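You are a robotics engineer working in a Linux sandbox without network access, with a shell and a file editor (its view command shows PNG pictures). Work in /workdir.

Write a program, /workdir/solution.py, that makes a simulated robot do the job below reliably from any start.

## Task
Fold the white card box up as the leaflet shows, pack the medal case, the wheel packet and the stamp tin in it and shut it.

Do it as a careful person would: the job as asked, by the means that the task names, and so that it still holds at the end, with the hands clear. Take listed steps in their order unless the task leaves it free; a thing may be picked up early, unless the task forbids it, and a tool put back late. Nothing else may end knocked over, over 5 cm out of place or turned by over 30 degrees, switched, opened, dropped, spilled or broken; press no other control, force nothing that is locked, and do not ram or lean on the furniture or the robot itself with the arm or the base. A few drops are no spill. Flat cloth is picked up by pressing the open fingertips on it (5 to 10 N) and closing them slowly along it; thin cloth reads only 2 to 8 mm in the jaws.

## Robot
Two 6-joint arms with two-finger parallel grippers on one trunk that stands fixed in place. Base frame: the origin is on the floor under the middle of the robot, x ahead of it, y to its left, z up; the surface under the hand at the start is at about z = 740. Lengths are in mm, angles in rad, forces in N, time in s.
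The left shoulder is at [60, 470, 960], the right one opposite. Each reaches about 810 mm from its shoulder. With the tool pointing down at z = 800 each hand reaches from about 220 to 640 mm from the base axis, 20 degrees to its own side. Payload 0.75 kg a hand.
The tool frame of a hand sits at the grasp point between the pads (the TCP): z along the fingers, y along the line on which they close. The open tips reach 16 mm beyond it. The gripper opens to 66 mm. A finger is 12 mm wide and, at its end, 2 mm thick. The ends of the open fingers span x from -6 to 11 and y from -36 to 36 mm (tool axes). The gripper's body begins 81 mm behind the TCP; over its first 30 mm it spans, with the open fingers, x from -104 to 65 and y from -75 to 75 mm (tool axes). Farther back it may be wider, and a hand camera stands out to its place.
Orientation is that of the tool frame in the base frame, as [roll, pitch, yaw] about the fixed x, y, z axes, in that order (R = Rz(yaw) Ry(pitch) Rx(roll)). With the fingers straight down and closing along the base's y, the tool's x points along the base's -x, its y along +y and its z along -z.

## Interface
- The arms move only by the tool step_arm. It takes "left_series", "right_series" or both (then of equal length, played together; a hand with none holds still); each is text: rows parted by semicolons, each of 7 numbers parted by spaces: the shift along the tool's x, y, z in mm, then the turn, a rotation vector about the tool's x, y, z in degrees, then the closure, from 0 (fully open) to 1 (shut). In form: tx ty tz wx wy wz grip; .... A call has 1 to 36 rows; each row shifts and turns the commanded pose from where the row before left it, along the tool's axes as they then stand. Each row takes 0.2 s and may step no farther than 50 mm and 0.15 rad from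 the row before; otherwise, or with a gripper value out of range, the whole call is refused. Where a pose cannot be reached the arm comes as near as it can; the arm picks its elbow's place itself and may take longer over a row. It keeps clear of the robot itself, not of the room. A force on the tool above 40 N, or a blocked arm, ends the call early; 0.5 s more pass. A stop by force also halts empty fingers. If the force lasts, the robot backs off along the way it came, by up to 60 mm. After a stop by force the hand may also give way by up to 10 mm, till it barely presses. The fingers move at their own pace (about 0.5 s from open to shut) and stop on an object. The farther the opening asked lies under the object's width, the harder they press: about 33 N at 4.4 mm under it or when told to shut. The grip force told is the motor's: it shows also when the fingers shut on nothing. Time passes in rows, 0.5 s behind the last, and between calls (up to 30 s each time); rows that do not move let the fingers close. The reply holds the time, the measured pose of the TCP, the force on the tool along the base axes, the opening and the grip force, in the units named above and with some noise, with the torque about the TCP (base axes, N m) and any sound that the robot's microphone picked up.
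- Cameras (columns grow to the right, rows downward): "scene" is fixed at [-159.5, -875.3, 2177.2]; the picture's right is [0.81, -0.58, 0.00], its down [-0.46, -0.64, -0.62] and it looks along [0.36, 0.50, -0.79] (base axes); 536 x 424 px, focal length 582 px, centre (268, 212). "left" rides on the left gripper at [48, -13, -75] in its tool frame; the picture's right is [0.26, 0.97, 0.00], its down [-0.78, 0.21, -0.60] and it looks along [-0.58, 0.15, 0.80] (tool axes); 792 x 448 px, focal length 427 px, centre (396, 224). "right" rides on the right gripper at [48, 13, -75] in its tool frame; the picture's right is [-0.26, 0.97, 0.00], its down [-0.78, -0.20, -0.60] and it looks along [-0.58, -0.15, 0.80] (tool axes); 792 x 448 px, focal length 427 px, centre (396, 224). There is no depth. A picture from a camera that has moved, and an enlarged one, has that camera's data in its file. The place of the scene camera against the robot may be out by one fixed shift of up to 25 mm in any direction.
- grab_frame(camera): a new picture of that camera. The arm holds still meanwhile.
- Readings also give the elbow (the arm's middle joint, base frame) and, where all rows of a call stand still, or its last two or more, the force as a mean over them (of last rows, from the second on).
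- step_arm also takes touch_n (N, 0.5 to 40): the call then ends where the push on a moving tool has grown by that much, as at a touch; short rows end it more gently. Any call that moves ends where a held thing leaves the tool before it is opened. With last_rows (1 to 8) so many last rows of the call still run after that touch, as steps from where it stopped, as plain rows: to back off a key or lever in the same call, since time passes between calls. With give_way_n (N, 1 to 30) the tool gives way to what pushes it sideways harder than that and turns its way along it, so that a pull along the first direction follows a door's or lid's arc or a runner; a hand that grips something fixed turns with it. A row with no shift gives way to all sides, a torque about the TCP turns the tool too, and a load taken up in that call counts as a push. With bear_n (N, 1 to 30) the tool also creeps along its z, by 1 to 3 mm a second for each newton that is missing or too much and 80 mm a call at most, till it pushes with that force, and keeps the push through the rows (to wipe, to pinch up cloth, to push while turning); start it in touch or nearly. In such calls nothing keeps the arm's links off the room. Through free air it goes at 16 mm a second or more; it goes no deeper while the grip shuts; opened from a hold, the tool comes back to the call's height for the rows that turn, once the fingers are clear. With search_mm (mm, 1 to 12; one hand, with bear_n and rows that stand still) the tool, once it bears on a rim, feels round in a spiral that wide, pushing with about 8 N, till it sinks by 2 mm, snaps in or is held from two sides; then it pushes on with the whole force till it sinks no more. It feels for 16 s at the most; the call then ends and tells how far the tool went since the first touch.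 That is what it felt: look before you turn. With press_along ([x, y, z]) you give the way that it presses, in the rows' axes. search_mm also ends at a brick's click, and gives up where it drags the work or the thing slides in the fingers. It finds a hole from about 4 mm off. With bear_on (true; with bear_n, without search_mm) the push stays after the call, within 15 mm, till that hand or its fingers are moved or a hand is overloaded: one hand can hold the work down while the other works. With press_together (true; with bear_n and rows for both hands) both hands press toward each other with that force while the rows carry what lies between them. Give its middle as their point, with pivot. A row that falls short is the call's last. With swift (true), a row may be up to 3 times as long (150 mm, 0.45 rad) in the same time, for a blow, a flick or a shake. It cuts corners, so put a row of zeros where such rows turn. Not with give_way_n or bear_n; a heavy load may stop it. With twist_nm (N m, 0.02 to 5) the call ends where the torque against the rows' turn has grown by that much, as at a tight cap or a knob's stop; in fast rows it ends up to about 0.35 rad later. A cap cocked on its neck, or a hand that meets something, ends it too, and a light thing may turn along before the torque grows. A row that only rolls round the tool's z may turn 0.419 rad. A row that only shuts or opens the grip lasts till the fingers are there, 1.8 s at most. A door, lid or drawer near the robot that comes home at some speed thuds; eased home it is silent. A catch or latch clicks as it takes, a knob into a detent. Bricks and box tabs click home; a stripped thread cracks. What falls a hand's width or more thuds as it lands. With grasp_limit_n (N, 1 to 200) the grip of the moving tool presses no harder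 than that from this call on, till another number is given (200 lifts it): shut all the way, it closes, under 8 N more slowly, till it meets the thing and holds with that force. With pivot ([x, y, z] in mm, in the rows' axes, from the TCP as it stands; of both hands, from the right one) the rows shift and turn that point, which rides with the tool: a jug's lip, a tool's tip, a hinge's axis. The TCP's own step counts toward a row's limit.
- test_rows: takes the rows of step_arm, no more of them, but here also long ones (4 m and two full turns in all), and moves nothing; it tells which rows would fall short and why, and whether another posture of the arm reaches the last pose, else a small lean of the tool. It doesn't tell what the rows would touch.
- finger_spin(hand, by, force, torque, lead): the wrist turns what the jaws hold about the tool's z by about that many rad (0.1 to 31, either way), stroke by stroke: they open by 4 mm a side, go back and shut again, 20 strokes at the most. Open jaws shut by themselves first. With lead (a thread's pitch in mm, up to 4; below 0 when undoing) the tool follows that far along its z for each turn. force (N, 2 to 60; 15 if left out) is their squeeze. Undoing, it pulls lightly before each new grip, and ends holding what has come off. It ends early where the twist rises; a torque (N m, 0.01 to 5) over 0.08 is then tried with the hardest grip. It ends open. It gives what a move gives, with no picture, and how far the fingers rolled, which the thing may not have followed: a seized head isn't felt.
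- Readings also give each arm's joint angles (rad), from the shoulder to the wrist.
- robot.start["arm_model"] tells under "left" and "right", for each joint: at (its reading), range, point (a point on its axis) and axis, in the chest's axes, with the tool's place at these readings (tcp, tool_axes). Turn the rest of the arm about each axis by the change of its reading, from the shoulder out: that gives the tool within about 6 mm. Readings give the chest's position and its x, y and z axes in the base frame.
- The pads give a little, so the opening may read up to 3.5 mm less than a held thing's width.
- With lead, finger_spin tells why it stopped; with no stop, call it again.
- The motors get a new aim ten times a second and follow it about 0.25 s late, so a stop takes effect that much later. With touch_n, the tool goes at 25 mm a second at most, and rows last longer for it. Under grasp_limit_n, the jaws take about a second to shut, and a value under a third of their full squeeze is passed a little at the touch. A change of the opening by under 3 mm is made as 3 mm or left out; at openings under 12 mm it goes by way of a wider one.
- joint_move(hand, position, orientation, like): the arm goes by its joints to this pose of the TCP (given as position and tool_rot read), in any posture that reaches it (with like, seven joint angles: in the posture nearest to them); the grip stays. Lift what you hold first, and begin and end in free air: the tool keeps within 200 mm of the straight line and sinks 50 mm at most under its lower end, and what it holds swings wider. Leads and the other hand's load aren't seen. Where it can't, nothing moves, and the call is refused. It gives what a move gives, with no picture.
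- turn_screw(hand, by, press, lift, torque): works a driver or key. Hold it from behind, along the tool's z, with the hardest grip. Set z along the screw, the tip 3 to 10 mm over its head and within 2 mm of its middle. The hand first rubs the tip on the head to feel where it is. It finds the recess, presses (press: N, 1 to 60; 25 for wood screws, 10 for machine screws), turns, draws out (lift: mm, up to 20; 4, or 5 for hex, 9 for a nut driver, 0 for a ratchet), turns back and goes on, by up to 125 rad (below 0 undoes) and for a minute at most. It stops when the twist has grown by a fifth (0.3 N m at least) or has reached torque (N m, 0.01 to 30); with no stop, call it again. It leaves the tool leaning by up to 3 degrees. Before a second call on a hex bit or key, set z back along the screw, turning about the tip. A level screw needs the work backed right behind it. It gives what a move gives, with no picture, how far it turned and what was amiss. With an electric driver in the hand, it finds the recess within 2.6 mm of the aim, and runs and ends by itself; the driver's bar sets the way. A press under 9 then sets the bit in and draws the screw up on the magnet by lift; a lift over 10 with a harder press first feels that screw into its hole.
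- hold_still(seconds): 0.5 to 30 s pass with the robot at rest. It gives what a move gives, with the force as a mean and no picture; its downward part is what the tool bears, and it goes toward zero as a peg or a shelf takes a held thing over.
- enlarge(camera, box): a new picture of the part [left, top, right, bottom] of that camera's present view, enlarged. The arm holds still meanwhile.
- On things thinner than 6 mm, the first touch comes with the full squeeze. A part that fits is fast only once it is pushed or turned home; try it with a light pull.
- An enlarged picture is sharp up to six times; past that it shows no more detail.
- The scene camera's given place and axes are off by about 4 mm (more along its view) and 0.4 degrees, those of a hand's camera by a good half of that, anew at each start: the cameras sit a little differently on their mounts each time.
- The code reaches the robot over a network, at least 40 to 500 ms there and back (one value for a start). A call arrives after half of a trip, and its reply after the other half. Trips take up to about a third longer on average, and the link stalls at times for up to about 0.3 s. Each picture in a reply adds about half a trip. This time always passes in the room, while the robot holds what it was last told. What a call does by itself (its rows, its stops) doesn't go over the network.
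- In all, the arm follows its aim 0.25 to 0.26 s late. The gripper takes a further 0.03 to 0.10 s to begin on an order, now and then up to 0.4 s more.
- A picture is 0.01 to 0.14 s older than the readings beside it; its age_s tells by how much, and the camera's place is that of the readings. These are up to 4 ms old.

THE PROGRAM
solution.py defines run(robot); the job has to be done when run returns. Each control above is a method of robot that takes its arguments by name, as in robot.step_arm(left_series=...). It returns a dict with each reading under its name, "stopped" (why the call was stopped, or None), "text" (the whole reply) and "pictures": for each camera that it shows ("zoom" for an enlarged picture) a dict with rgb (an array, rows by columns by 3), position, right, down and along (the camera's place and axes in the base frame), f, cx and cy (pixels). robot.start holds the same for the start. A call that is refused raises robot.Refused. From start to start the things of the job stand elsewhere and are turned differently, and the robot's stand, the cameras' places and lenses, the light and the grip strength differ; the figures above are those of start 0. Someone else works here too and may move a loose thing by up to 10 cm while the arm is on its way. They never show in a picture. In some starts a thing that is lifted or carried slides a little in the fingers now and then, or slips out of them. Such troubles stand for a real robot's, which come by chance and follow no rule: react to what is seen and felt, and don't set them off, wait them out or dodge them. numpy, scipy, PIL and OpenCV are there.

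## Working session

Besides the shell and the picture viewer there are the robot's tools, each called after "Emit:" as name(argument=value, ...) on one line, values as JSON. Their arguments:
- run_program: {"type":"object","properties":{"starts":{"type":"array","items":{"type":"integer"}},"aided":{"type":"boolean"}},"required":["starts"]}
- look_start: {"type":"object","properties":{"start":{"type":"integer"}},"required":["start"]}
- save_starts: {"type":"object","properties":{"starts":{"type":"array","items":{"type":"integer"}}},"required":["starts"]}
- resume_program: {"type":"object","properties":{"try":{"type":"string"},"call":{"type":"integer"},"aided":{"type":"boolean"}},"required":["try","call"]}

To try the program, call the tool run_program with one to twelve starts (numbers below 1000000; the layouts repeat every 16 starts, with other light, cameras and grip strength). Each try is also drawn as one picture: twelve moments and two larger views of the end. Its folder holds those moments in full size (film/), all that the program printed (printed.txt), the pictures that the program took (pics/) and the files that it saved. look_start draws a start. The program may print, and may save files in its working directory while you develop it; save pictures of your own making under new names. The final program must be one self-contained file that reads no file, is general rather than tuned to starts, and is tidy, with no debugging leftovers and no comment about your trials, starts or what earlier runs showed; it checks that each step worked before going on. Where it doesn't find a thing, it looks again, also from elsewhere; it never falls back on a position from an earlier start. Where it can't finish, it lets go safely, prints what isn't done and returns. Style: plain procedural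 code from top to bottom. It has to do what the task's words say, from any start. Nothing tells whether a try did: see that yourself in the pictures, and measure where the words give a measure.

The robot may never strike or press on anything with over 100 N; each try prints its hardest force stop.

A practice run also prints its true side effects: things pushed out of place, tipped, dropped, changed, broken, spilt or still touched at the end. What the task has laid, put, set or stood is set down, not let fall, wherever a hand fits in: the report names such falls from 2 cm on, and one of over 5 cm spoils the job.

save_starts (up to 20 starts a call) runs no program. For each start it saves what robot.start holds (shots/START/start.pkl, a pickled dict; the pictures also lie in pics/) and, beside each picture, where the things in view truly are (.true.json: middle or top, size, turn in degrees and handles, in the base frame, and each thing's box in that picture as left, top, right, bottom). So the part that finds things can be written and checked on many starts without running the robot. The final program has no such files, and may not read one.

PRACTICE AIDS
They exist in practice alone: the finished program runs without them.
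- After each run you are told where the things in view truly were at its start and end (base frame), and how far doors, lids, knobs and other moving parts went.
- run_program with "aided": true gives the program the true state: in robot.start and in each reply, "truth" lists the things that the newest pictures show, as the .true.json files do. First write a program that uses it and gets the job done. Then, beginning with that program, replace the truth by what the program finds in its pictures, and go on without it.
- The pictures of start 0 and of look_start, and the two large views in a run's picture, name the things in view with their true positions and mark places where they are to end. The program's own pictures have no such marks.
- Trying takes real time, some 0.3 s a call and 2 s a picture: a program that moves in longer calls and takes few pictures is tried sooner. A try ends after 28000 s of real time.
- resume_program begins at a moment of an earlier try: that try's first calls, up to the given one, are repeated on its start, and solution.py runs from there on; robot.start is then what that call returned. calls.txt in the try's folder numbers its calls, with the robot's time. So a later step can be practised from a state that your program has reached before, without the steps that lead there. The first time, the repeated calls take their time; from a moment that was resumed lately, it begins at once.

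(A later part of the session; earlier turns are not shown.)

View /workdir/pics/a.png

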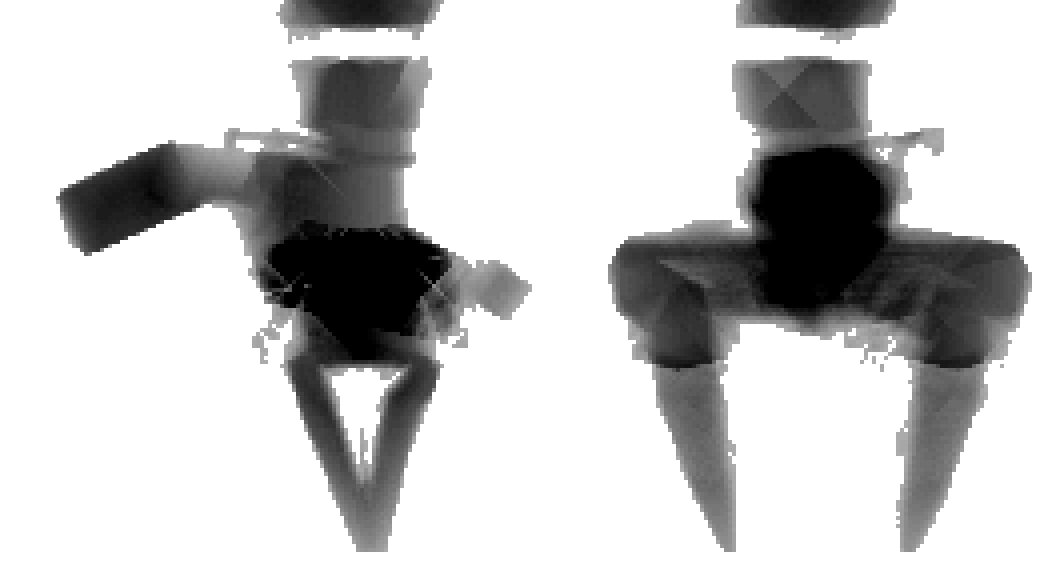

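```bash
cd /workdir; ls; ls dev runs; cat dev/mk.sh; cat dev/a_base.py dev/b_model.py
```

```text
__pycache__
dev
pics
runs
shots
solution.py
start0
tools_truth.py
dev:
L.py
a_base.py
b_model.py
c_vision.py
cal3.py
carve.py
d_motion.py
dbg.py
mk.sh
old
ortho.py
x1.py
x2.py

runs:
002_start15
003_start15
004_start0
005_start15
005_start2
006_start15
007_start15
007_start3
007_start9
008_start15
#!/bin/bash
# usage: mk.sh EXP.py [run_dir_prefix state_tag]
cd /workdir/dev; cat a_base.py b_model.py c_vision.py d_motion.py $(ls e_*.py f_*.py g_*.py 2>/dev/null) dbg.py > L.py
cp L.py ../solution.py
if [ -n "$2" ]; then python3 - "$2" "$3" >> ../solution.py <<'P'
import sys,glob,base64,zlib,pickle
d=glob.glob('/workdir/runs/'+sys.argv[1]+'*')[0]; b=open(d+'/state_%s.pkl'%sys.argv[2],'rb').read()
print('STATE=%r'%base64.b64encode(zlib.compress(b)).decode())
t=pickle.loads(b)['clock']
c=[l.split() for l in open(d+'/calls.txt')]; c=[l for l in c if len(l)>3 and l[3] in('step_arm','hold_still','joint_move')]
m=min(c,key=lambda l:abs(float(l[1])-t)); print('resume',d.split('/')[-1],m,t,file=sys.stderr)
P
fi
cat "$1" >> ../solution.py; python3 -m py_compile ../solution.py
import cv2
import numpy as np
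from scipy.optimize import least_squares
from scipy.spatial.transform import Rotation

# ---------------------------------------------------------------- geometry and kinematics

HANDS = ('left', 'right')
SIDE = {'left': 1, 'right': -1}
TABLE = 740.0
TIP = 16.0                                  # the finger tips reach this far beyond the TCP
UPPER, FORE, WRIST = np.hypot(60, 300), 300.0, 200.0
LIMITS = np.array([[-3.0, 3.0], [-1.75, 1.18], [0.3, 3.05], [-2.95, 2.95], [-1.75, 2.1], [-2.9, 2.9]])
UP = np.array([0.0, 0.0, 1.0])

state = {}                                  # everything that is known about the robot and the room


class Trouble(Exception):
    """A step that could not be done."""


def vec(*values):
    return np.array(values, float)


def unit(v):
    return np.asarray(v, float) / np.linalg.norm(v)


def rot_x(a):
    c, s = np.cos(a), np.sin(a)
    return np.array([[1, 0, 0], [0, c, -s], [0, s, c]])


def rot_y(a):
    c, s = np.cos(a), np.sin(a)
    return np.array([[c, 0, s], [0, 1, 0], [-s, 0, c]])


def rot_z(a):
    c, s = np.cos(a), np.sin(a)
    return np.array([[c, -s, 0], [s, c, 0], [0, 0, 1]])


def rot(v):
    return cv2.Rodrigues(np.asarray(v, float))[0]


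def rot_vector(R):
    return Rotation.from_matrix(R).as_rotvec()


def wrap(a):
    return (a + np.pi) % (2 * np.pi) - np.pi


def axes(z, y):
    """Tool axes with the fingers along z, closing as nearly along y as they can."""
    z = unit(z)
    y = unit(y - z * np.dot(y, z))
    return np.column_stack([np.cross(y, z), y, z])


def shoulder(hand):
    return vec(60, 470 * SIDE[hand], 960)


def forward(hand, q):
    """TCP and tool axes for six joint angles."""
    s = SIDE[hand]
    R = rot_z(-s * q[0]) @ rot_y(q[1])
    p = shoulder(hand) + R @ vec(60, 0, 300)
    R = R @ rot_y(q[2] - np.pi / 2)
    p = p + FORE * R[:, 0]
    R = R @ rot_x(-s * q[3]) @ rot_y(q[4]) @ rot_x(-s * q[5])
    return p + WRIST * R[:, 0], R @ rot_y(np.pi / 2)


def inverse(hand, p, R, like=None, strict=True):
    """Joint angles for a pose of the TCP, or None where it is out of reach."""
    s = SIDE[hand]
    w = p - WRIST * R[:, 2] - shoulder(hand)
    d = np.linalg.norm(w)
    if strict and not 150 < d < UPPER + FORE:
        return None
    turn, lean = np.arctan2(w[1], w[0]), np.arctan2(np.hypot(w[0], w[1]), w[2])
    upper = lean - np.arccos(np.clip((UPPER ** 2 + d * d - FORE ** 2) / (2 * UPPER * d), -1, 1))
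    fore = lean + np.arccos(np.clip((FORE ** 2 + d * d - UPPER ** 2) / (2 * FORE * d), -1, 1))
    upper -= np.arctan2(60, 300)
    M = (rot_z(turn) @ rot_y(fore - np.pi / 2)).T @ R @ rot_y(-np.pi / 2)
    both = [vec(-s * turn, upper, fore - upper, -s * np.arctan2(k * M[1, 0], -k * M[2, 0]),
                k * np.arccos(np.clip(M[0, 0], -1, 1)), -s * np.arctan2(k * M[0, 1], k * M[0, 2])) for k in (1, -1)]
    q = both[0] if like is None else min(both, key=lambda q: np.abs(q - like)[3:5].sum())
    return q if not strict or np.all((q > LIMITS[:, 0]) & (q < LIMITS[:, 1])) else None


# ---------------------------------------------------------------- the card blank
# Box frame: origin on the table under the middle of the base, y toward the lid, z up.

CARD = 3.0


def mirrored(outline):
    return [(-x, y) for x, y in outline][::-1]


def symmetric(half):
    return half + mirrored(half)


SIDE_WALL = [(86.6, -78.2), (134.6, -78.2), (134.6, 78.2), (86.6, 78.2)]
FRONT_EAR = [(89.9, -138.6), (122.4, -138.6), (132.4, -118.8), (132.4, -78.2), (89.9, -78.2)]
BACK_EAR = [(89.9, 78.2), (132.4, 78.2), (132.4, 113.7), (122.4, 133.6), (89.9, 133.6)]
WING = [(81.9, 136.4), (89.5, 137.5), (97.8, 142.8), (105.8, 151.6), (113.8, 163.8), (121.9, 179.8),
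        (121.9, 260.6), (81.9, 276.4)]
SLOT = [(29.2, -77.8), (29.2, -73.2), (66.2, -73.2), (66.2, -77.8)]
# name: the panel it hangs on, a point on the crease, the crease's direction, the outline when flat
PANELS = {
    'base': (None, None, None, symmetric([(86.6, -81.5), (86.6, 81.7)])),
    'side+': ('base', (86.6, 0), (0, -1), SIDE_WALL),
    'side-': ('base', (-86.6, 0), (0, 1), mirrored(SIDE_WALL)),
    'front ear+': ('side+', (0, -78.2), (-1, 0), FRONT_EAR),
    'front ear-': ('side-', (0, -78.2), (-1, 0), mirrored(FRONT_EAR)),
    'back ear+': ('side+', (0, 78.2), (1, 0), BACK_EAR),
    'back ear-': ('side-', (0, 78.2), (1, 0), mirrored(BACK_EAR)),
    'front': ('base', (0, -81.5), (-1, 0), symmetric([(88, -129.5), (88, -88.5), (86.3, -81.5)])),
    'top': ('front', (0, -129.5), (-1, 0), symmetric([(83.6, -136.3), (83.6, -129.5)])),
    'inner': ('top', (0, -136.3), (-1, 0), symmetric([(29.6, -182.8), (32.2, -185.8), (63, -185.8), (65.3, -182.8),
                                                      (80.5, -182.8), (83.6, -143), (83.6, -136.3)])),
    'back': ('base', (0, 81.7), (1, 0), symmetric([(86.5, 81.7), (86.5, 129.7)])),
    'lid': ('back', (0, 129.7), (1, 0), symmetric([(82.6, 129.7), (82.6, 282.8)])),
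    'wing+': ('lid', (81.9, 0), (0, -1), WING),
    'wing-': ('lid', (-81.9, 0), (0, 1), mirrored(WING)),
    'flap': ('lid', (0, 282.8), (1, 0), symmetric([(77, 282.8), (65, 322.8)])),
}
NAMES = list(PANELS)


def panel_frames(folds):
    """Rotation and shift of each panel in the box frame, for fold angles in degrees."""
    frames = {}
    for name, (parent, point, direction, _) in PANELS.items():
        if parent is None:
            frames[name] = np.eye(3), vec(0, 0, CARD / 2)
            continue
        R, t = frames[parent]
        a, c = np.radians(folds.get(name, 0.0)), vec(*point, 0)
        Q = rot_x(a * direction[0]) if direction[0] else rot_y(a * direction[1])
        frames[name] = R @ Q, t + R @ (c - Q @ c)
    return frames


def within(outline, points):
    x, y = points[..., 0], points[..., 1]
    result = np.zeros(x.shape, bool)
    for (x0, y0), (x1, y1) in zip(outline, outline[1:] + outline[:1]):
        if y0 != y1:
            result ^= ((y0 > y) != (y1 > y)) & (x < (x1 - x0) * (y - y0) / (y1 - y0) + x0)
    return result


def edge_samples():
    """Points along all panel edges: panel, place, outward normal, whether cut, whether beside a slit."""
    rows = []
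    for index, name in enumerate(NAMES):
        for outline in [PANELS[name][3]] + ([SLOT, mirrored(SLOT)] if name == 'base' else []):
            for a, b in zip(np.array(outline), np.array(outline[1:] + outline[:1])):
                length = np.linalg.norm(b - a)
                d, count = (b - a) / length, int((length - 2) / 4)
                rows += [[index, *(a + d * (1 + (k + 0.5) / count * (length - 2))), 0, d[1], -d[0], 0]
                         for k in range(count)]
    rows = np.array(rows)
    place, normal = rows[:, 1:4], rows[:, 4:]
    joined = np.any([within(p[3], place + normal) for p in PANELS.values()], axis=0)
    slit = np.any([within(p[3], place + 6 * normal) for p in PANELS.values()], axis=0)
    cut = ~joined | within(SLOT, np.c_[np.abs((place + normal)[:, 0]), (place + normal)[:, 1]])
    return rows[:, 0].astype(int), place, normal, cut, slit


EDGE_PANEL, EDGE_PLACE, EDGE_NORMAL, EDGE_CUT, EDGE_SLIT = edge_samples()


def box_frame(box):
    """Rotation and origin of the box frame for a box at (x, y, yaw)."""
    return rot_z(box[2]), vec(box[0], box[1], TABLE)
```

```bash
cd /workdir; cat dev/c_vision.py dev/d_motion.py dev/dbg.py dev/x1.py
```

```text
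# ---------------------------------------------------------------- cameras


def project(camera, points):
    place, R, f, cx, cy = camera
    d = (points - place) @ R
    depth = np.maximum(d[..., 2], 1.0)
    return np.stack([cx - 0.5 + f * d[..., 0] / depth, cy - 0.5 + f * d[..., 1] / depth], -1)


def sample(image, uv):
    return cv2.remap(image, uv[..., 0].astype('f4'), uv[..., 1].astype('f4'), cv2.INTER_LINEAR)


def read_pose(hand):
    reply = state['reply']
    return (vec(*reply[hand + '_position']), Rotation.from_euler('xyz', reply[hand + '_tool_rot']).as_matrix())


def read_joints(hand):
    coarse = np.delete(state['reply'][hand + '_joint angles'], 2)
    return inverse(hand, *read_pose(hand), like=coarse, strict=False)


def take_view(name, window=None):
    """A new picture, with what is needed to work out where it was taken from."""
    robot = state['robot']
    if window is None:
        picture = robot.grab_frame(camera=name)['pictures'][name]
    else:
        picture = robot.enlarge(camera=name, box=window)['pictures']['zoom']
    rgb = cv2.GaussianBlur(picture['rgb'].astype('f4'), (0, 0), 0.8)
    R = Rotation.from_matrix(np.column_stack([picture['right'], picture['down'], picture['along']])).as_matrix()
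    view = {'name': name, 'rgb': rgb, 'lens': (picture['f'], picture['cx'], picture['cy']),
            'place': vec(*picture['position']), 'axes': R}
    if name in HANDS:
        p, T = read_pose(name)
        view.update(joints=read_joints(name), place=T.T @ (view['place'] - p), axes=T.T @ R)
    bright = cv2.morphologyEx(rgb.max(2), cv2.MORPH_CLOSE, np.ones((9, 9)))
    view['clear'] = cv2.erode((bright > 0.42 * np.percentile(bright, 85)).astype('f4'), np.ones((3, 3)))
    return view


def joint_error(q, errors):
    """What to add to the joint readings: a fixed offset each, and a sag that grows with the load of the arm's weight."""
    wrist = 0.6 * np.sin(q[1] + q[2] + q[4] * np.cos(q[3]))
    elbow = 3.3 * np.sin(q[1] + q[2]) + wrist
    top = 5.5 * np.sin(q[1] + 0.2) + elbow
    return errors[6:12] + vec(0, errors[12] * (top - 7), errors[13] * (elbow - 3), 0, errors[14] * wrist, 0)


def view_camera(view, errors=None):
    """The camera of a view, corrected by the errors of its mount and of the arm's joint readings."""
    errors = state['errors'][view['name']] if errors is None else errors
    place, R = view['place'] + errors[:3], rot(errors[3:6]) @ view['axes']
    if view['name'] in HANDS:
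        p, T = forward(view['name'], view['joints'] + joint_error(view['joints'], errors))
        place, R = p + T @ place, T @ R
    return (place, R) + view['lens']


def whiteness(view):
    """+1 on white card, -1 on the wooden table, 0 where the robot hides both."""
    rgb, clear = view['rgb'], view['clear']
    ratio = (rgb[..., 2] + 5) / (rgb[..., 0] + 5)
    seen = ratio[(clear > 0) & (ratio < 1.25)]
    limit = np.clip(np.mean(np.percentile(seen, [8, 92])), 0.55, 0.75) if seen.size else 0.65
    return np.clip((ratio - limit) * 8, -1, 1).astype('f4') * clear


def table_grid(step):
    y, x = np.meshgrid(np.arange(-760, 760, step), np.arange(60, 860, step))
    return np.stack([x, y, np.full(x.shape, TABLE + CARD)], -1).astype(float)


def search_blank(view):
    """Best match of the flat blank's outline anywhere on the table: (x, y, yaw) and its score."""
    step, half = 4.0, 76
    grid = table_grid(step)
    image = np.pad(sample(whiteness(view), project(view_camera(view), grid)), half)
    best, middle = (-1.0, None), vec(0, 68, 0)
    for yaw in np.radians(np.arange(0, 360, 3)):
        shape = np.zeros((2 * half + 1, 2 * half + 1), 'u1')
        for panel in PANELS.values():
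            corners = (np.pad(panel[3], ((0, 0), (0, 1))) - middle) @ rot_z(yaw).T
            cv2.fillPoly(shape, [np.round((corners[:, 1::-1] / step + half) * 16).astype('i4')], 1, shift=4)
        ring = np.ones((7, 7), 'u1')
        template = 2.0 * shape - cv2.dilate(shape, ring) - 0.85 * cv2.erode(shape, ring)
        score = cv2.matchTemplate(image, template.astype('f4'), cv2.TM_CCORR) / np.abs(template).sum()
        at = np.unravel_index(score.argmax(), score.shape)
        if score[at] > best[0]:
            best = score[at], vec(*(grid[at] - rot_z(yaw) @ middle)[:2], wrap(yaw))
    return best[1], best[0]


def match_edges(view, camera, points, outward, along, reach):
    """Look across each edge point for the step from card to something darker."""
    uv = project(camera, points)
    t = project(camera, points + along) - uv
    n = np.c_[t[:, 1], -t[:, 0]] / (np.linalg.norm(t, axis=1)[:, None] + 1e-9)
    n *= np.sign(((project(camera, points + outward) - uv) * n).sum(1))[:, None]
    s = np.arange(-reach - 2, reach + 2.1, 0.5)
    lines = uv[:, None] + s[:, None] * n[:, None]
    blue, clear = sample(view['rgb'][..., 2], lines), sample(view['clear'], lines) > 0.99
    fall = (blue[:, :-2] - blue[:, 2:]) * clear[:, :-2] * clear[:, 2:]
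    k, i = np.clip(fall.argmax(1), 1, fall.shape[1] - 2), np.arange(len(uv))
    a, b, c = fall[i, k - 1], fall[i, k], fall[i, k + 1]
    offset = s[k + 1] + 0.5 * np.clip(0.5 * (a - c) / (a - 2 * b + c - 1e-6), -1, 1)
    found = (b > 6) & (a > 0) & (c > 0) & (np.abs(offset) < reach + 0.5)
    return uv + offset[:, None] * n, n, found


def match_flat(view, box, swing):
    """Tie the flat blank's outline to a view whose aim may be off by swing (rad); None if that fails."""
    R, origin = box_frame(box)
    local = EDGE_PLACE[EDGE_CUT] + CARD * UP
    points, outward, open_edge = local @ R.T + origin, EDGE_NORMAL[EDGE_CUT] @ R.T, ~EDGE_SLIT[EDGE_CUT]
    place, A, *lens = view_camera(view)
    white = cv2.GaussianBlur(whiteness(view), (0, 0), 2.5)
    tilts = np.arange(-swing, swing + 1e-6, 5 / lens[0])
    best = (-1e9, None)
    for roll in np.arange(-round(swing / 0.04), round(swing / 0.04) + 1) * 0.04:
        turns = np.array([A @ vec(a, b, roll) for a in tilts for b in tilts])
        aims = Rotation.from_rotvec(turns).as_matrix() @ A
        score = sum(sign * sample(white, project((place, aims, *lens), (points - 4 * sign * outward)[open_edge])).sum(1)
                    for sign in (1, -1))
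        if score.max() > best[0]:
            best = score.max(), turns[score.argmax()]

    def camera(x):
        return (place + x[:3], rot(x[3:] / 200) @ A, *lens)

    x = np.r_[0, 0, 0, best[1] * 200]
    for reach in (20, 14, 10, 6, 4, 3, 3):
        uv, n, found = match_edges(view, camera(x), points, outward, np.cross(UP, outward), reach)
        found &= open_edge | (reach < 8)
        if found.sum() < 60:
            return None
        fit = least_squares(lambda x: np.r_[((project(camera(x), points[found]) - uv[found]) * n[found]).sum(1),
                                            0.02 * x[:3]], x, loss='cauchy', f_scale=max(0.5, reach / 6))
        x = fit.x
    good = np.flatnonzero(found)[np.abs(fit.fun[:-3]) < 1.2]
    if len(good) < max(60, 0.85 * found.sum()):
        return None
    tie = {key: view[key] for key in view if key not in ('rgb', 'clear')}
    tie.update(points=local[good], uv=uv[good], normals=n[good])
    return tie


ERROR_SPREAD = np.r_[2.5, 2.5, 2.5, np.radians([0.2, 0.2, 0.2, 1.0, 0.3, 0.4, 1.5, 1.5, 4.0, 0.1, 0.1, 0.3])]
SCENE_SPREAD = np.r_[15, 15, 15, np.radians([0.5, 0.5, 0.5])]


def adjust(ties):
    """Solve for the blank's place and the errors of all cameras and joints; gives each tie's misfit in pixels."""
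    scale = np.r_[50, 50, 0.2, SCENE_SPREAD, ERROR_SPREAD, ERROR_SPREAD]

    def unpack(x):
        x = x * scale
        return state['box'] + x[:3], {'scene': x[3:9], 'left': x[9:24], 'right': x[24:]}

    def misfits(x):
        box, errors = unpack(x)
        R, origin = box_frame(box)
        return [((project(view_camera(t, errors[t['name']]), t['points'] @ R.T + origin) - t['uv'])
                 * t['normals']).sum(1) for t in ties]

    x = np.r_[0, 0, 0, state['errors']['scene'], state['errors']['left'], state['errors']['right']] / scale
    fit = least_squares(lambda x: np.concatenate([m * np.sqrt(40 / len(m)) for m in misfits(x)] + [x]), x,
                        loss='soft_l1')
    result = [np.sqrt(np.mean(m ** 2)) for m in misfits(fit.x)]
    state['box'], state['errors'] = unpack(fit.x)
    return result


# ---------------------------------------------------------------- moving

# How far each joint comes to rest from its command, after moving up and after moving down.
LAG_RISING = np.radians([-0.08, 0.40, 0.03, -0.30, -0.17, -0.10])
LAG_FALLING = np.radians([0.08, 1.75, 0.80, 0.13, 0.18, 0.15])


def joints_now(hand):
    q = read_joints(hand)
    return q + joint_error(q, state['errors'][hand])


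def pose_now(hand):
    return forward(hand, joints_now(hand))


def pose_aimed(hand):
    return forward(hand, state['aim'][hand])


def closure(opening):
    return float(np.clip(1 - opening / 66.0, 0, 1))


def take_over(hand):
    """Carry on from where the hand is, its command being its reading."""
    state['command'][hand] = read_pose(hand)
    state['aim'][hand] = joints_now(hand)
    state['lag'][hand] = np.zeros(6)


def play(paths, **options):
    """Run paths of (true joint angles, opening), one entry a row; gives the reason of a stop, or None."""
    count = max(len(path) for path in paths.values())
    for first in range(0, count, 36):
        series, after = {}, {}
        for hand, path in paths.items():
            (p, R), aim, lag, rows = state['command'][hand], state['aim'][hand], state['lag'][hand], []
            for k in range(first, min(first + 36, count)):
                q, opening = path[min(k, len(path) - 1)]
                lag = np.clip(lag - 4 * (q - aim), LAG_RISING, LAG_FALLING) if np.any(q != aim) else lag
                p1, R1 = forward(hand, q - joint_error(q, state['errors'][hand]) - lag)
                rows.append(np.r_[R.T @ (p1 - p), np.degrees(rot_vector(R.T @ R1)), closure(opening)])
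                p, R, aim = p1, R1, q
            series[hand + '_series'] = '; '.join(' '.join('%.3f' % v for v in row) for row in rows)
            after[hand] = (p, R), aim, lag, opening
        state['reply'] = state['robot'].step_arm(**series, **options)
        for hand in paths:
            state['command'][hand], state['aim'][hand], state['lag'][hand], state['opening'][hand] = after[hand]
        stopped = state['reply']['stopped']
        if stopped:
            for hand in paths:
                take_over(hand)
            return stopped
    return None


def straight_path(hand, poses, step=8.0, start=None):
    """Rows through poses (TCP, axes[, opening]) along straight lines, step mm a row."""
    q, opening = start or (state['aim'][hand], state['opening'][hand])
    path = []
    for pose in poses:
        (p0, R0), p1, R1 = forward(hand, q), pose[0], pose[1]
        opening1 = pose[2] if len(pose) > 2 else opening
        turn = rot_vector(R0.T @ R1)
        count = max(1, int(np.ceil(max(np.linalg.norm(p1 - p0) / step, np.linalg.norm(turn) / min(0.11, step / 70)))))
        for s in np.arange(1, count + 1) / count:
            q1 = inverse(hand, p0 + s * (p1 - p0), R0 @ rot(s * turn), like=q)
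            if q1 is None or np.abs(q1 - q).max() > 0.6:
                raise Trouble('the %s hand cannot reach %s' % (hand, np.round(p1)))
            q = q1
            path.append((q, opening + s * (opening1 - opening)))
        opening = opening1
    return path


def swing_path(hand, goal, opening=None, start=None):
    """Rows that go to the joint angles goal, all joints together."""
    q, opening0 = start or (state['aim'][hand], state['opening'][hand])
    opening = opening0 if opening is None else opening
    for count in range(1, 200):
        qs = [q + (goal - q) * k / count for k in range(count + 1)]
        poses = [forward(hand, each) for each in qs]
        if all(np.linalg.norm(b[0] - a[0]) < 30 and np.trace(a[1].T @ b[1]) > 1 + 2 * np.cos(0.11)
               for a, b in zip(poses, poses[1:])):
            break
    return [(each, opening) for each in qs[1:]]


def move(hand, *poses, step=8.0, **options):
    return play({hand: straight_path(hand, poses, step)}, **options)


def park_joints(hand):
    return inverse(hand, vec(330, 450 * SIDE[hand], 1010), axes(-UP, vec(0, 1, 0)))


def begin(robot):
    state.update(robot=robot, reply=robot.start, command={}, aim={}, lag={}, opening={},
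                 errors={'scene': np.zeros(6), 'left': np.zeros(15), 'right': np.zeros(15)})
    for hand in HANDS:
        take_over(hand)
        state['opening'][hand] = 66.0


# ---------------------------------------------------------------- finding the blank and calibrating on it


def camera_pose(hand, target, distance, heading, tilt, roll):
    """Tool pose that aims the hand's camera at target; the fingers lean by tilt toward heading."""
    R = rot_z(heading) @ rot_y(-tilt) @ rot_z(roll) @ axes(-UP, vec(0, 1, 0))
    s = SIDE[hand]
    return target - R @ (distance * vec(-0.58, 0.15 * s, 0.80) + vec(48, -13 * s, -75)), R


def zoomed_scene(centre, radius):
    """An enlarged scene picture of the space round centre."""
    view = state['scene']
    corners = centre + radius * np.array([[x, y, z] for x in (-1, 1) for y in (-1, 1) for z in (0, 0.3)])
    uv = project(view_camera(view), corners)
    height, width = view['rgb'].shape[:2]
    low, high = np.maximum(uv.min(0), 0), np.minimum(uv.max(0), [width, height])
    return take_view('scene', [int(v) for v in (*low, *high)])


def calibrate():
    play({hand: swing_path(hand, park_joints(hand)) for hand in HANDS})
    state['scene'] = take_view('scene')
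    state['box'], score = search_blank(state['scene'])
    print('blank', state['box'], score)
    R, origin = box_frame(state['box'])
    ties = [match_flat(zoomed_scene(origin + R @ vec(0, 68, 0), 230), state['box'], 0.008)]
    ties = [t for t in ties if t]
    rng = np.random.default_rng(0)
    for hand in HANDS:
        taken = []
        for _ in range(7):
            R, origin = box_frame(state['box'])
            options = []
            for _ in range(400):
                target = origin + R @ vec(rng.uniform(-40, 40), rng.uniform(-60, 200), 0)
                p, T = camera_pose(hand, target, rng.uniform(260, 400), rng.uniform(-np.pi, np.pi),
                                   rng.uniform(0, 0.8), rng.uniform(-np.pi, np.pi))
                q = inverse(hand, p, T)
                if q is not None and 0.35 < q[4] and abs(q[3]) < 1.2 and abs(q[5]) < 2.3 and p[2] > 880 \
                        and 270 < p[0] < 470 and SIDE[hand] * p[1] > -150 and (T @ vec(-0.58, 0, 0.8))[2] < -0.72:
                    options.append(q)
            reference = taken or [park_joints(hand)]
            spread = [min(np.linalg.norm((q - o) * [2, 2, 2, 1.5, 1.5, 0.7]) for o in reference) for q in options]
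            goal = options[int(np.argmax(spread) if taken else np.argmin(spread))]
            taken.append(goal)
            play({hand: swing_path(hand, goal)})
            state['reply'] = state['robot'].hold_still(seconds=0.5)
            known = sum(t['name'] == hand for t in ties)
            tie = match_flat(take_view(hand), state['box'], 0.16 if known < 2 else 0.06)
            if tie:
                ties.append(tie)
                print(hand, len(tie['uv']), np.round(adjust(ties), 2))
                state['aim'] = {each: joints_now(each) for each in HANDS}
            else:
                print(hand, 'no match')
        play({hand: swing_path(hand, park_joints(hand))})
    state['ties'] = ties
    print('box', state['box'][:2], np.degrees(state['box'][2]))
    for k, e in state['errors'].items():
        print(k, e[:3], np.degrees(e[3:]))


import pickle, base64, time
np.set_printoptions(precision=2, suppress=True, linewidth=200)
SHORT={'left side':'side-','right side':'side+','left front ear':'front ear-','right front ear':'front ear+','left back ear':'back ear-','right back ear':'back ear+','front wall':'front','wall top':'top','inner wall':'inner','back wall':'back','lid':'lid','left lid wing':'wing-','right lid wing':'wing+','lid flap':'flap'}
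_calls=[0]
def truth():
    f={};b=None
    for t in state['reply'].get('truth',[]):
        if t['name']=='white card box': b=t
        elif 'now' in t: f[SHORT[t['name'][15:]]]=t['now']
    return b,f
def say(tag,*hands):
    b,f=truth(); r=state['reply']; s='[%s] t=%.0f '%(tag,r['clock'])
    R,o=box_frame(state['box'])
    for h in hands:
        p,T=pose_now(h); pa,_=pose_aimed(h)
        s+='%s tip %s err %s F %s op %.0f| '%(h[0],np.round(R.T@(p+TIP*T[:,2]-o),1),np.round(R.T@(p-pa),1),np.round(R.T@r[h+'_ft_force']),r[h+'_opening'])
    if b: s+='box %s %s tilt %s '%([int(v) for v in b['centre']],int(b['yaw']),b['tilt'])
    s+=' '.join('%s=%d'%(k,round(v)) for k,v in sorted(f.items()) if abs(v)>=1)
    for l in r['text'].split('\n'):
        if 'sound' in l or 'heard' in l or 'click' in l: s+=' SOUND '+l
    if r['stopped']: s+=' STOP '+r['stopped']
    print(s)
def save(tag):
    d={k:v for k,v in state.items() if k not in('robot','reply')}
    if 'scene' in d: d['scene']={k:(v if k not in('rgb','clear') else np.zeros(v.shape[:2],bool)) for k,v in d['scene'].items()}
    d['clock']=state['reply']['clock']
    pickle.dump(d,open('state_%s.pkl'%tag,'wb')); print('saved',tag,state['reply']['clock'])
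def load(robot):
    import zlib
    state.update(pickle.loads(zlib.decompress(base64.b64decode(STATE)))); state['robot']=robot; state['reply']=robot.start
    if 'left_position' not in robot.start: state['reply']=robot.hold_still(seconds=0.5)
def run(robot):
    begin(robot); calibrate(); save('cal'); say('cal')
```

View /workdir/start0/pics/000_scene.png

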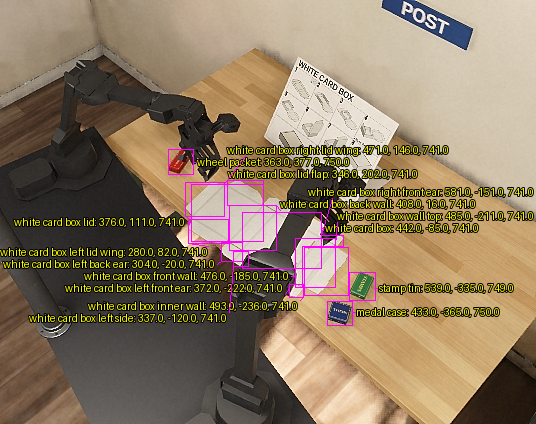

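```bash
cd /workdir; ls pics start0/pics shots/15 shots/15/pics runs/008_start15 runs/008_start15/pics | head -80; cat shots/15/pics/*scene*.true.json | head -150; python3 tools_truth.py | head -60; nproc
```

```text
pics:
a.png
b.png
cal_005_start15.png
cal_005_start2.png
m0.png
m1.png
rect.png
z.png

runs/008_start15:
calls.txt
carve.pkl
film
film.png
pics
printed.txt
solution.py
state_cal.pkl

runs/008_start15/pics:
000_left.json
000_left.png
000_right.json
000_right.png
000_scene.json
000_scene.png
002_scene.json
002_scene.png
003_zoom.json
003_zoom.png
007_left.json
007_left.png
011_left.json
011_left.png
015_left.json
015_left.png
020_left.json
020_left.png
024_left.json
024_left.png
028_left.json
028_left.png
032_left.json
032_left.png
037_right.json
037_right.png
041_right.json
041_right.png
046_right.json
046_right.png
051_right.json
051_right.png
055_right.json
055_right.png
059_right.json
059_right.png
064_right.json
064_right.png
070_zoom.json
070_zoom.png
073_zoom.json
073_zoom.png
078_zoom.json
078_zoom.png
081_zoom.json
081_zoom.png
085_zoom.json
085_zoom.png
088_zoom.json
088_zoom.png
092_zoom.json
092_zoom.png
095_zoom.json
095_zoom.png
099_zoom.json
099_zoom.png
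102_zoom.json
102_zoom.png
107_zoom.json
{"time_s": 0.0, "things": [{"name": "white card box", "centre": [417.0, 15.0, 741.0], "size": [173.0, 163.0, 3.0], "yaw": 21.0, "tilt": 0, "foot_top_z": [740.0, 743.0], "box": [222, 194, 306, 276]}, {"name": "medal case", "centre": [570.0, -329.0, 750.0], "size": [54.0, 54.0, 20.0], "yaw": -107.0, "tilt": 0, "foot_top_z": [740.0, 760.0], "box": [397, 175, 422, 202]}, {"name": "white card box inside", "top": [416.0, 17.0, 743.0], "size": [146.0, 126.0], "yaw": 21.0}, {"name": "wheel packet", "centre": [283.0, 394.0, 750.0], "size": [95.0, 40.0, 20.0], "yaw": -119.0, "tilt": 0, "foot_top_z": [740.0, 760.0], "box": [73, 251, 117, 289]}, {"name": "stamp tin", "centre": [459.0, -278.0, 749.0], "size": [75.0, 46.0, 18.0], "yaw": -36.0, "tilt": 0, "foot_top_z": [740.0, 758.0], "box": [369, 225, 396, 245]}, {"name": "white card box back wall", "centre": [379.0, 114.0, 741.0], "moves": "turns", "axis": [0.93, 0.36, 0.0], "pivot": [388.0, 91.0, 741.0], "now": -0.0, "shut_open": [90.0, 0.0], "box": [202, 210, 239, 281]}, {"name": "white card box left back ear", "centre": [276.0, 73.0, 741.0], "handles": [[278.0, 96.0, 741.0]], "moves": "turns", "axis": [0.93, 0.36, 0.0], "pivot": [285.0, 48.0, 741.0], "now": 0.0, "shut_open": [90.0, 0.0], "box": [218, 277, 245, 298]}, {"name": "white card box left front ear", "centre": [353.0, -125.0, 741.0], "handles": [[370.0, -143.0, 741.0]], "moves": "turns", "axis": [-0.93, -0.36, 0.0], "pivot": [342.0, -98.0, 741.0], "now": -0.0, "shut_open": [90.0, 0.0], "box": [305, 254, 333, 277]}, {"name": "white card box lid", "centre": [342.0, 207.0, 741.0], "moves": "turns", "axis": [0.93, 0.36, 0.0], "pivot": [370.0, 136.0, 741.0], "now": 0.0, "shut_open": [90.0, 0.0], "box": [140, 217, 218, 296]}, {"name": "white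 card box left lid wing", "centre": [248.0, 174.0, 741.0], "handles": [[231.0, 179.0, 741.0]], "moves": "turns", "axis": [-0.36, 0.93, 0.0], "pivot": [266.0, 178.0, 741.0], "now": 0.0, "shut_open": [90.0, 0.0], "box": [156, 280, 216, 310]}, {"name": "white card box left side", "centre": [314.0, -25.0, 741.0], "moves": "turns", "axis": [-0.36, 0.93, 0.0], "pivot": [336.0, -16.0, 741.0], "now": 0.0, "shut_open": [90.0, 0.0], "box": [240, 259, 311, 295]}, {"name": "white card box front wall", "centre": [455.0, -83.0, 741.0], "moves": "turns", "axis": [-0.93, -0.36, 0.0], "pivot": [447.0, -61.0, 741.0], "now": -0.0, "shut_open": [90.0, 0.0], "box": [286, 190, 326, 258]}, {"name": "white card box right back ear", "centre": [482.0, 153.0, 741.0], "handles": [[471.0, 171.0, 741.0]], "moves": "turns", "axis": [0.93, 0.36, 0.0], "pivot": [492.0, 128.0, 741.0], "now": 0.0, "shut_open": [90.0, 0.0], "box": [199, 198, 223, 214]}, {"name": "white card box wall top", "centre": [465.0, -109.0, 741.0], "moves": "turns", "axis": [-0.93, -0.36, 0.0], "pivot": [464.0, -106.0, 741.0], "now": -0.0, "shut_open": [90.0, 0.0], "box": [318, 232, 328, 252]}, {"name": "white card box inner wall", "centre": [475.0, -134.0, 741.0], "handles": [[481.0, -149.0, 741.0]], "moves": "turns", "axis": [-0.93, -0.36, 0.0], "pivot": [466.0, -112.0, 741.0], "now": 0.0, "shut_open": [90.0, 0.0], "box": [313, 191, 346, 251]}, {"name": "white card box right lid wing", "centre": [435.0, 247.0, 741.0], "handles": [[444.0, 262.0, 741.0]], "moves": "turns", "axis": [0.36, -0.93, 0.0], "pivot": [419.0, 237.0, 741.0], "now": 0.0, "shut_open": [90.0, 0.0], "box": [143, 209, 200, 231]}]}0 L [282.3, 57.0, 1052.2] R [411.8, -269.3, 1036.3] sh [60.0, 470.0, 0.0] [-0.1, -0.2, 960.1] cam [-159.5 -875.3 2177.2] 582.5 427.4
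     white card box [442.0, -85.0, 741.0] [173.0, 163.0, 3.0] 19.0 [740.0, 743.0]
     medal case [433.0, -365.0, 750.0] [54.0, 54.0, 20.0] 126.0 [740.0, 760.0]
     wheel packet [363.0, 377.0, 750.0] [95.0, 40.0, 20.0] -149.0 [740.0, 760.0]
     stamp tin [539.0, -335.0, 749.0] [75.0, 46.0, 18.0] -153.0 [740.0, 758.0]
1 L [325.5, 262.7, 1070.7] R [348.5, -55.1, 1030.4] sh [60.0, 470.0, 0.0] [0.0, -0.1, 960.0] cam [ -65.8 1092.1 1536.2] 582.5 427.4
     white card box [512.0, 189.0, 741.0] [173.0, 163.0, 3.0] 9.0 [740.0, 743.0]
     medal case [432.0, -158.0, 750.0] [54.0, 54.0, 20.0] -52.0 [740.0, 760.0]
     white card box inside [512.0, 191.0, 743.0] [146.0, 126.0] 9.0 None
     wheel packet [333.0, 485.0, 750.0] [95.0, 40.0, 20.0] 73.0 [740.0, 760.0]
     stamp tin [598.0, -265.0, 749.0] [75.0, 46.0, 18.0] -85.0 [740.0, 758.0]
2 L [337.6, 102.1, 1028.4] R [363.6, -203.9, 1001.5] sh [60.0, 470.0, 0.0] [0.1, 0.1, 960.0] cam [ 163.9 -656.9 1410.2] 552.2 427.4
     white card box [414.0, -88.0, 741.0] [173.0, 163.0, 3.0] -7.0 [740.0, 743.0]
     medal case [407.0, -317.0, 750.0] [54.0, 54.0, 20.0] -31.0 [740.0, 760.0]
     white card box inside [414.0, -86.0, 743.0] [146.0, 126.0] -7.0 None
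     wheel packet [445.0, 371.0, 750.0] [95.0, 40.0, 20.0] 53.0 [740.0, 760.0]
     stamp tin [566.0, -305.0, 749.0] [75.0, 46.0, 18.0] -22.0 [740.0, 758.0]
3 L [350.3, 28.2, 973.0] R [422.2, -374.8, 989.9] sh [60.0, 470.0, 0.0] [0.0, -0.1, 960.0] cam [ 192.2 1300.4 1805.5] 582.5 427.4
     white card box [440.0, -101.0, 741.0] [173.0, 163.0, 3.0] -5.0 [740.0, 743.0]
     medal case [295.0, -312.0, 750.0] [54.0, 54.0, 20.0] 61.0 [740.0, 760.0]
     white card box inside [440.0, -99.0, 743.0] [146.0, 126.0] -5.0 None
     wheel packet [620.0, 256.0, 750.0] [95.0, 40.0, 20.0] -31.0 [740.0, 760.0]
     stamp tin [438.0, -396.0, 749.0] [75.0, 46.0, 18.0] 29.0 [740.0, 758.0]
4 L [327.2, 133.4, 1043.2] R [326.1, -134.0, 1059.0] sh [60.0, 470.0, 0.0] [-0.2, 0.0, 960.0] cam [  430.5 -1023.5  1524.8] 582.5 427.4
     white card box [408.0, 31.0, 741.0] [173.0, 163.0, 3.0] 29.0 [740.0, 743.0]
     medal case [399.0, -229.0, 750.0] [54.0, 54.0, 20.0] -80.0 [740.0, 760.0]
     white card box inside [407.0, 32.0, 743.0] [146.0, 126.0] 29.0 None
     wheel packet [389.0, 464.0, 750.0] [95.0, 40.0, 20.0] -15.0 [740.0, 760.0]
     stamp tin [528.0, -261.0, 749.0] [75.0, 46.0, 18.0] 75.0 [740.0, 758.0]
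5 L [368.3, 197.1, 1014.1] R [393.5, -134.4, 968.5] sh [60.0, 470.0, 0.0] [0.1, -0.1, 959.9] cam [-333.6  775.2 2245.1] 582.5 427.4
     white card box [413.0, 124.0, 741.0] [173.0, 163.0, 3.0] 34.0 [740.0, 743.0]
     medal case [284.0, -183.0, 750.0] [54.0, 54.0, 20.0] -1.0 [740.0, 760.0]
     white card box inside [412.0, 125.0, 743.0] [146.0, 126.0] 34.0 None
     wheel packet [446.0, 453.0, 750.0] [95.0, 40.0, 20.0] 131.0 [740.0, 760.0]
     stamp tin [378.0, -250.0, 749.0] [75.0, 46.0, 18.0] -82.0 [740.0, 758.0]
6 L [347.8, 53.3, 1005.5] R [388.1, -277.1, 973.0] sh [60.0, 470.0, 0.0] [0.1, 0.1, 960.2] cam [  110.7 -1071.   1620.6] 582.5 427.4
     white card box [419.0, -78.0, 741.0] [173.0, 163.0, 3.0] -4.0 [740.0, 743.0]
     medal case [338.0, -354.0, 750.0] [54.0, 54.0, 20.0] -72.0 [740.0, 760.0]
     white card box inside [420.0, -76.0, 743.0] [146.0, 126.0] -4.0 None
     wheel packet [406.0, 296.0, 750.0] [95.0, 40.0, 20.0] -54.0 [740.0, 760.0]
     stamp tin [500.0, -464.0, 749.0] [75.0, 46.0, 18.0] -7.0 [740.0, 758.0]
7 L [346.5, 60.8, 965.5] R [432.2, -381.8, 1039.7] sh [60.0, 470.0, 0.0] [-0.1, 0.1, 960.1] cam [ -206.5 -1148.4  1997.9] 582.5 427.4
     white card box [413.0, -3.0, 741.0] [173.0, 163.0, 3.0] -165.0 [740.0, 743.0]
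     medal case [308.0, -363.0, 750.0] [54.0, 54.0, 20.0] -111.0 [740.0, 760.0]
     white card box inside [413.0, -5.0, 743.0] [146.0, 126.0] -165.0 None
     wheel packet [431.0, 272.0, 750.0] [95.0, 40.0, 20.0] -121.0 [740.0, 760.0]
     stamp tin [405.0, -373.0, 749.0] [75.0, 46.0, 18.0] -21.0 [740.0, 758.0]
8 L [470.4, 292.3, 972.1] R [346.1, -61.5, 1004.8] sh [60.0, 470.0, 0.0] [-0.1, 0.1, 959.9] cam [-438.3 -372.  2163.9] 582.5 427.4
     white card box [486.0, 73.0, 741.0] [173.0, 163.0, 3.0] -24.0 [740.0, 743.0]
     medal case [356.0, -184.0, 750.0] [54.0, 54.0, 20.0] 7.0 [740.0, 760.0]
     white card box inside [487.0, 75.0, 743.0] [146.0, 126.0] -24.0 None
     wheel packet [602.0, 519.0, 750.0] [95.0, 40.0, 20.0] -13.0 [740.0, 760.0]
     stamp tin [310.0, -88.0, 749.0] [75.0, 46.0, 18.0] 178.0 [740.0, 758.0]
9 L [387.8, 149.6, 945.6] R [360.3, -209.8, 1009.4] sh [60.0, 470.0, 0.0] [0.0, 0.2, 960.1] cam [ 173.8  855.6 1756.2] 582.5 427.4
     white card box [392.0, 58.0, 741.0] [173.0, 163.0, 3.0] -157.0 [740.0, 743.0]
     medal case [289.0, -206.0, 750.0] [54.0, 54.0, 20.0] -75.0 [740.0, 760.0]
     white card box inside [393.0, 57.0, 743.0] [146.0, 126.0] -157.0 None
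     wheel packet [321.0, 336.0, 750.0] [95.0, 40.0, 20.0] 149.0 [740.0, 760.0]
     stamp tin [478.0, -373.0, 749.0] [75.0, 46.0, 18.0] -79.0 [740.0, 758.0]
10 L [282.4, -46.7, 942.2] R [273.0, -361.8, 1064.8] sh [60.0, 470.0, 0.0] [-0.1, 0.0, 960.0] cam [ 433.3  677.1 1382.9] 452.7 427.4
2
```

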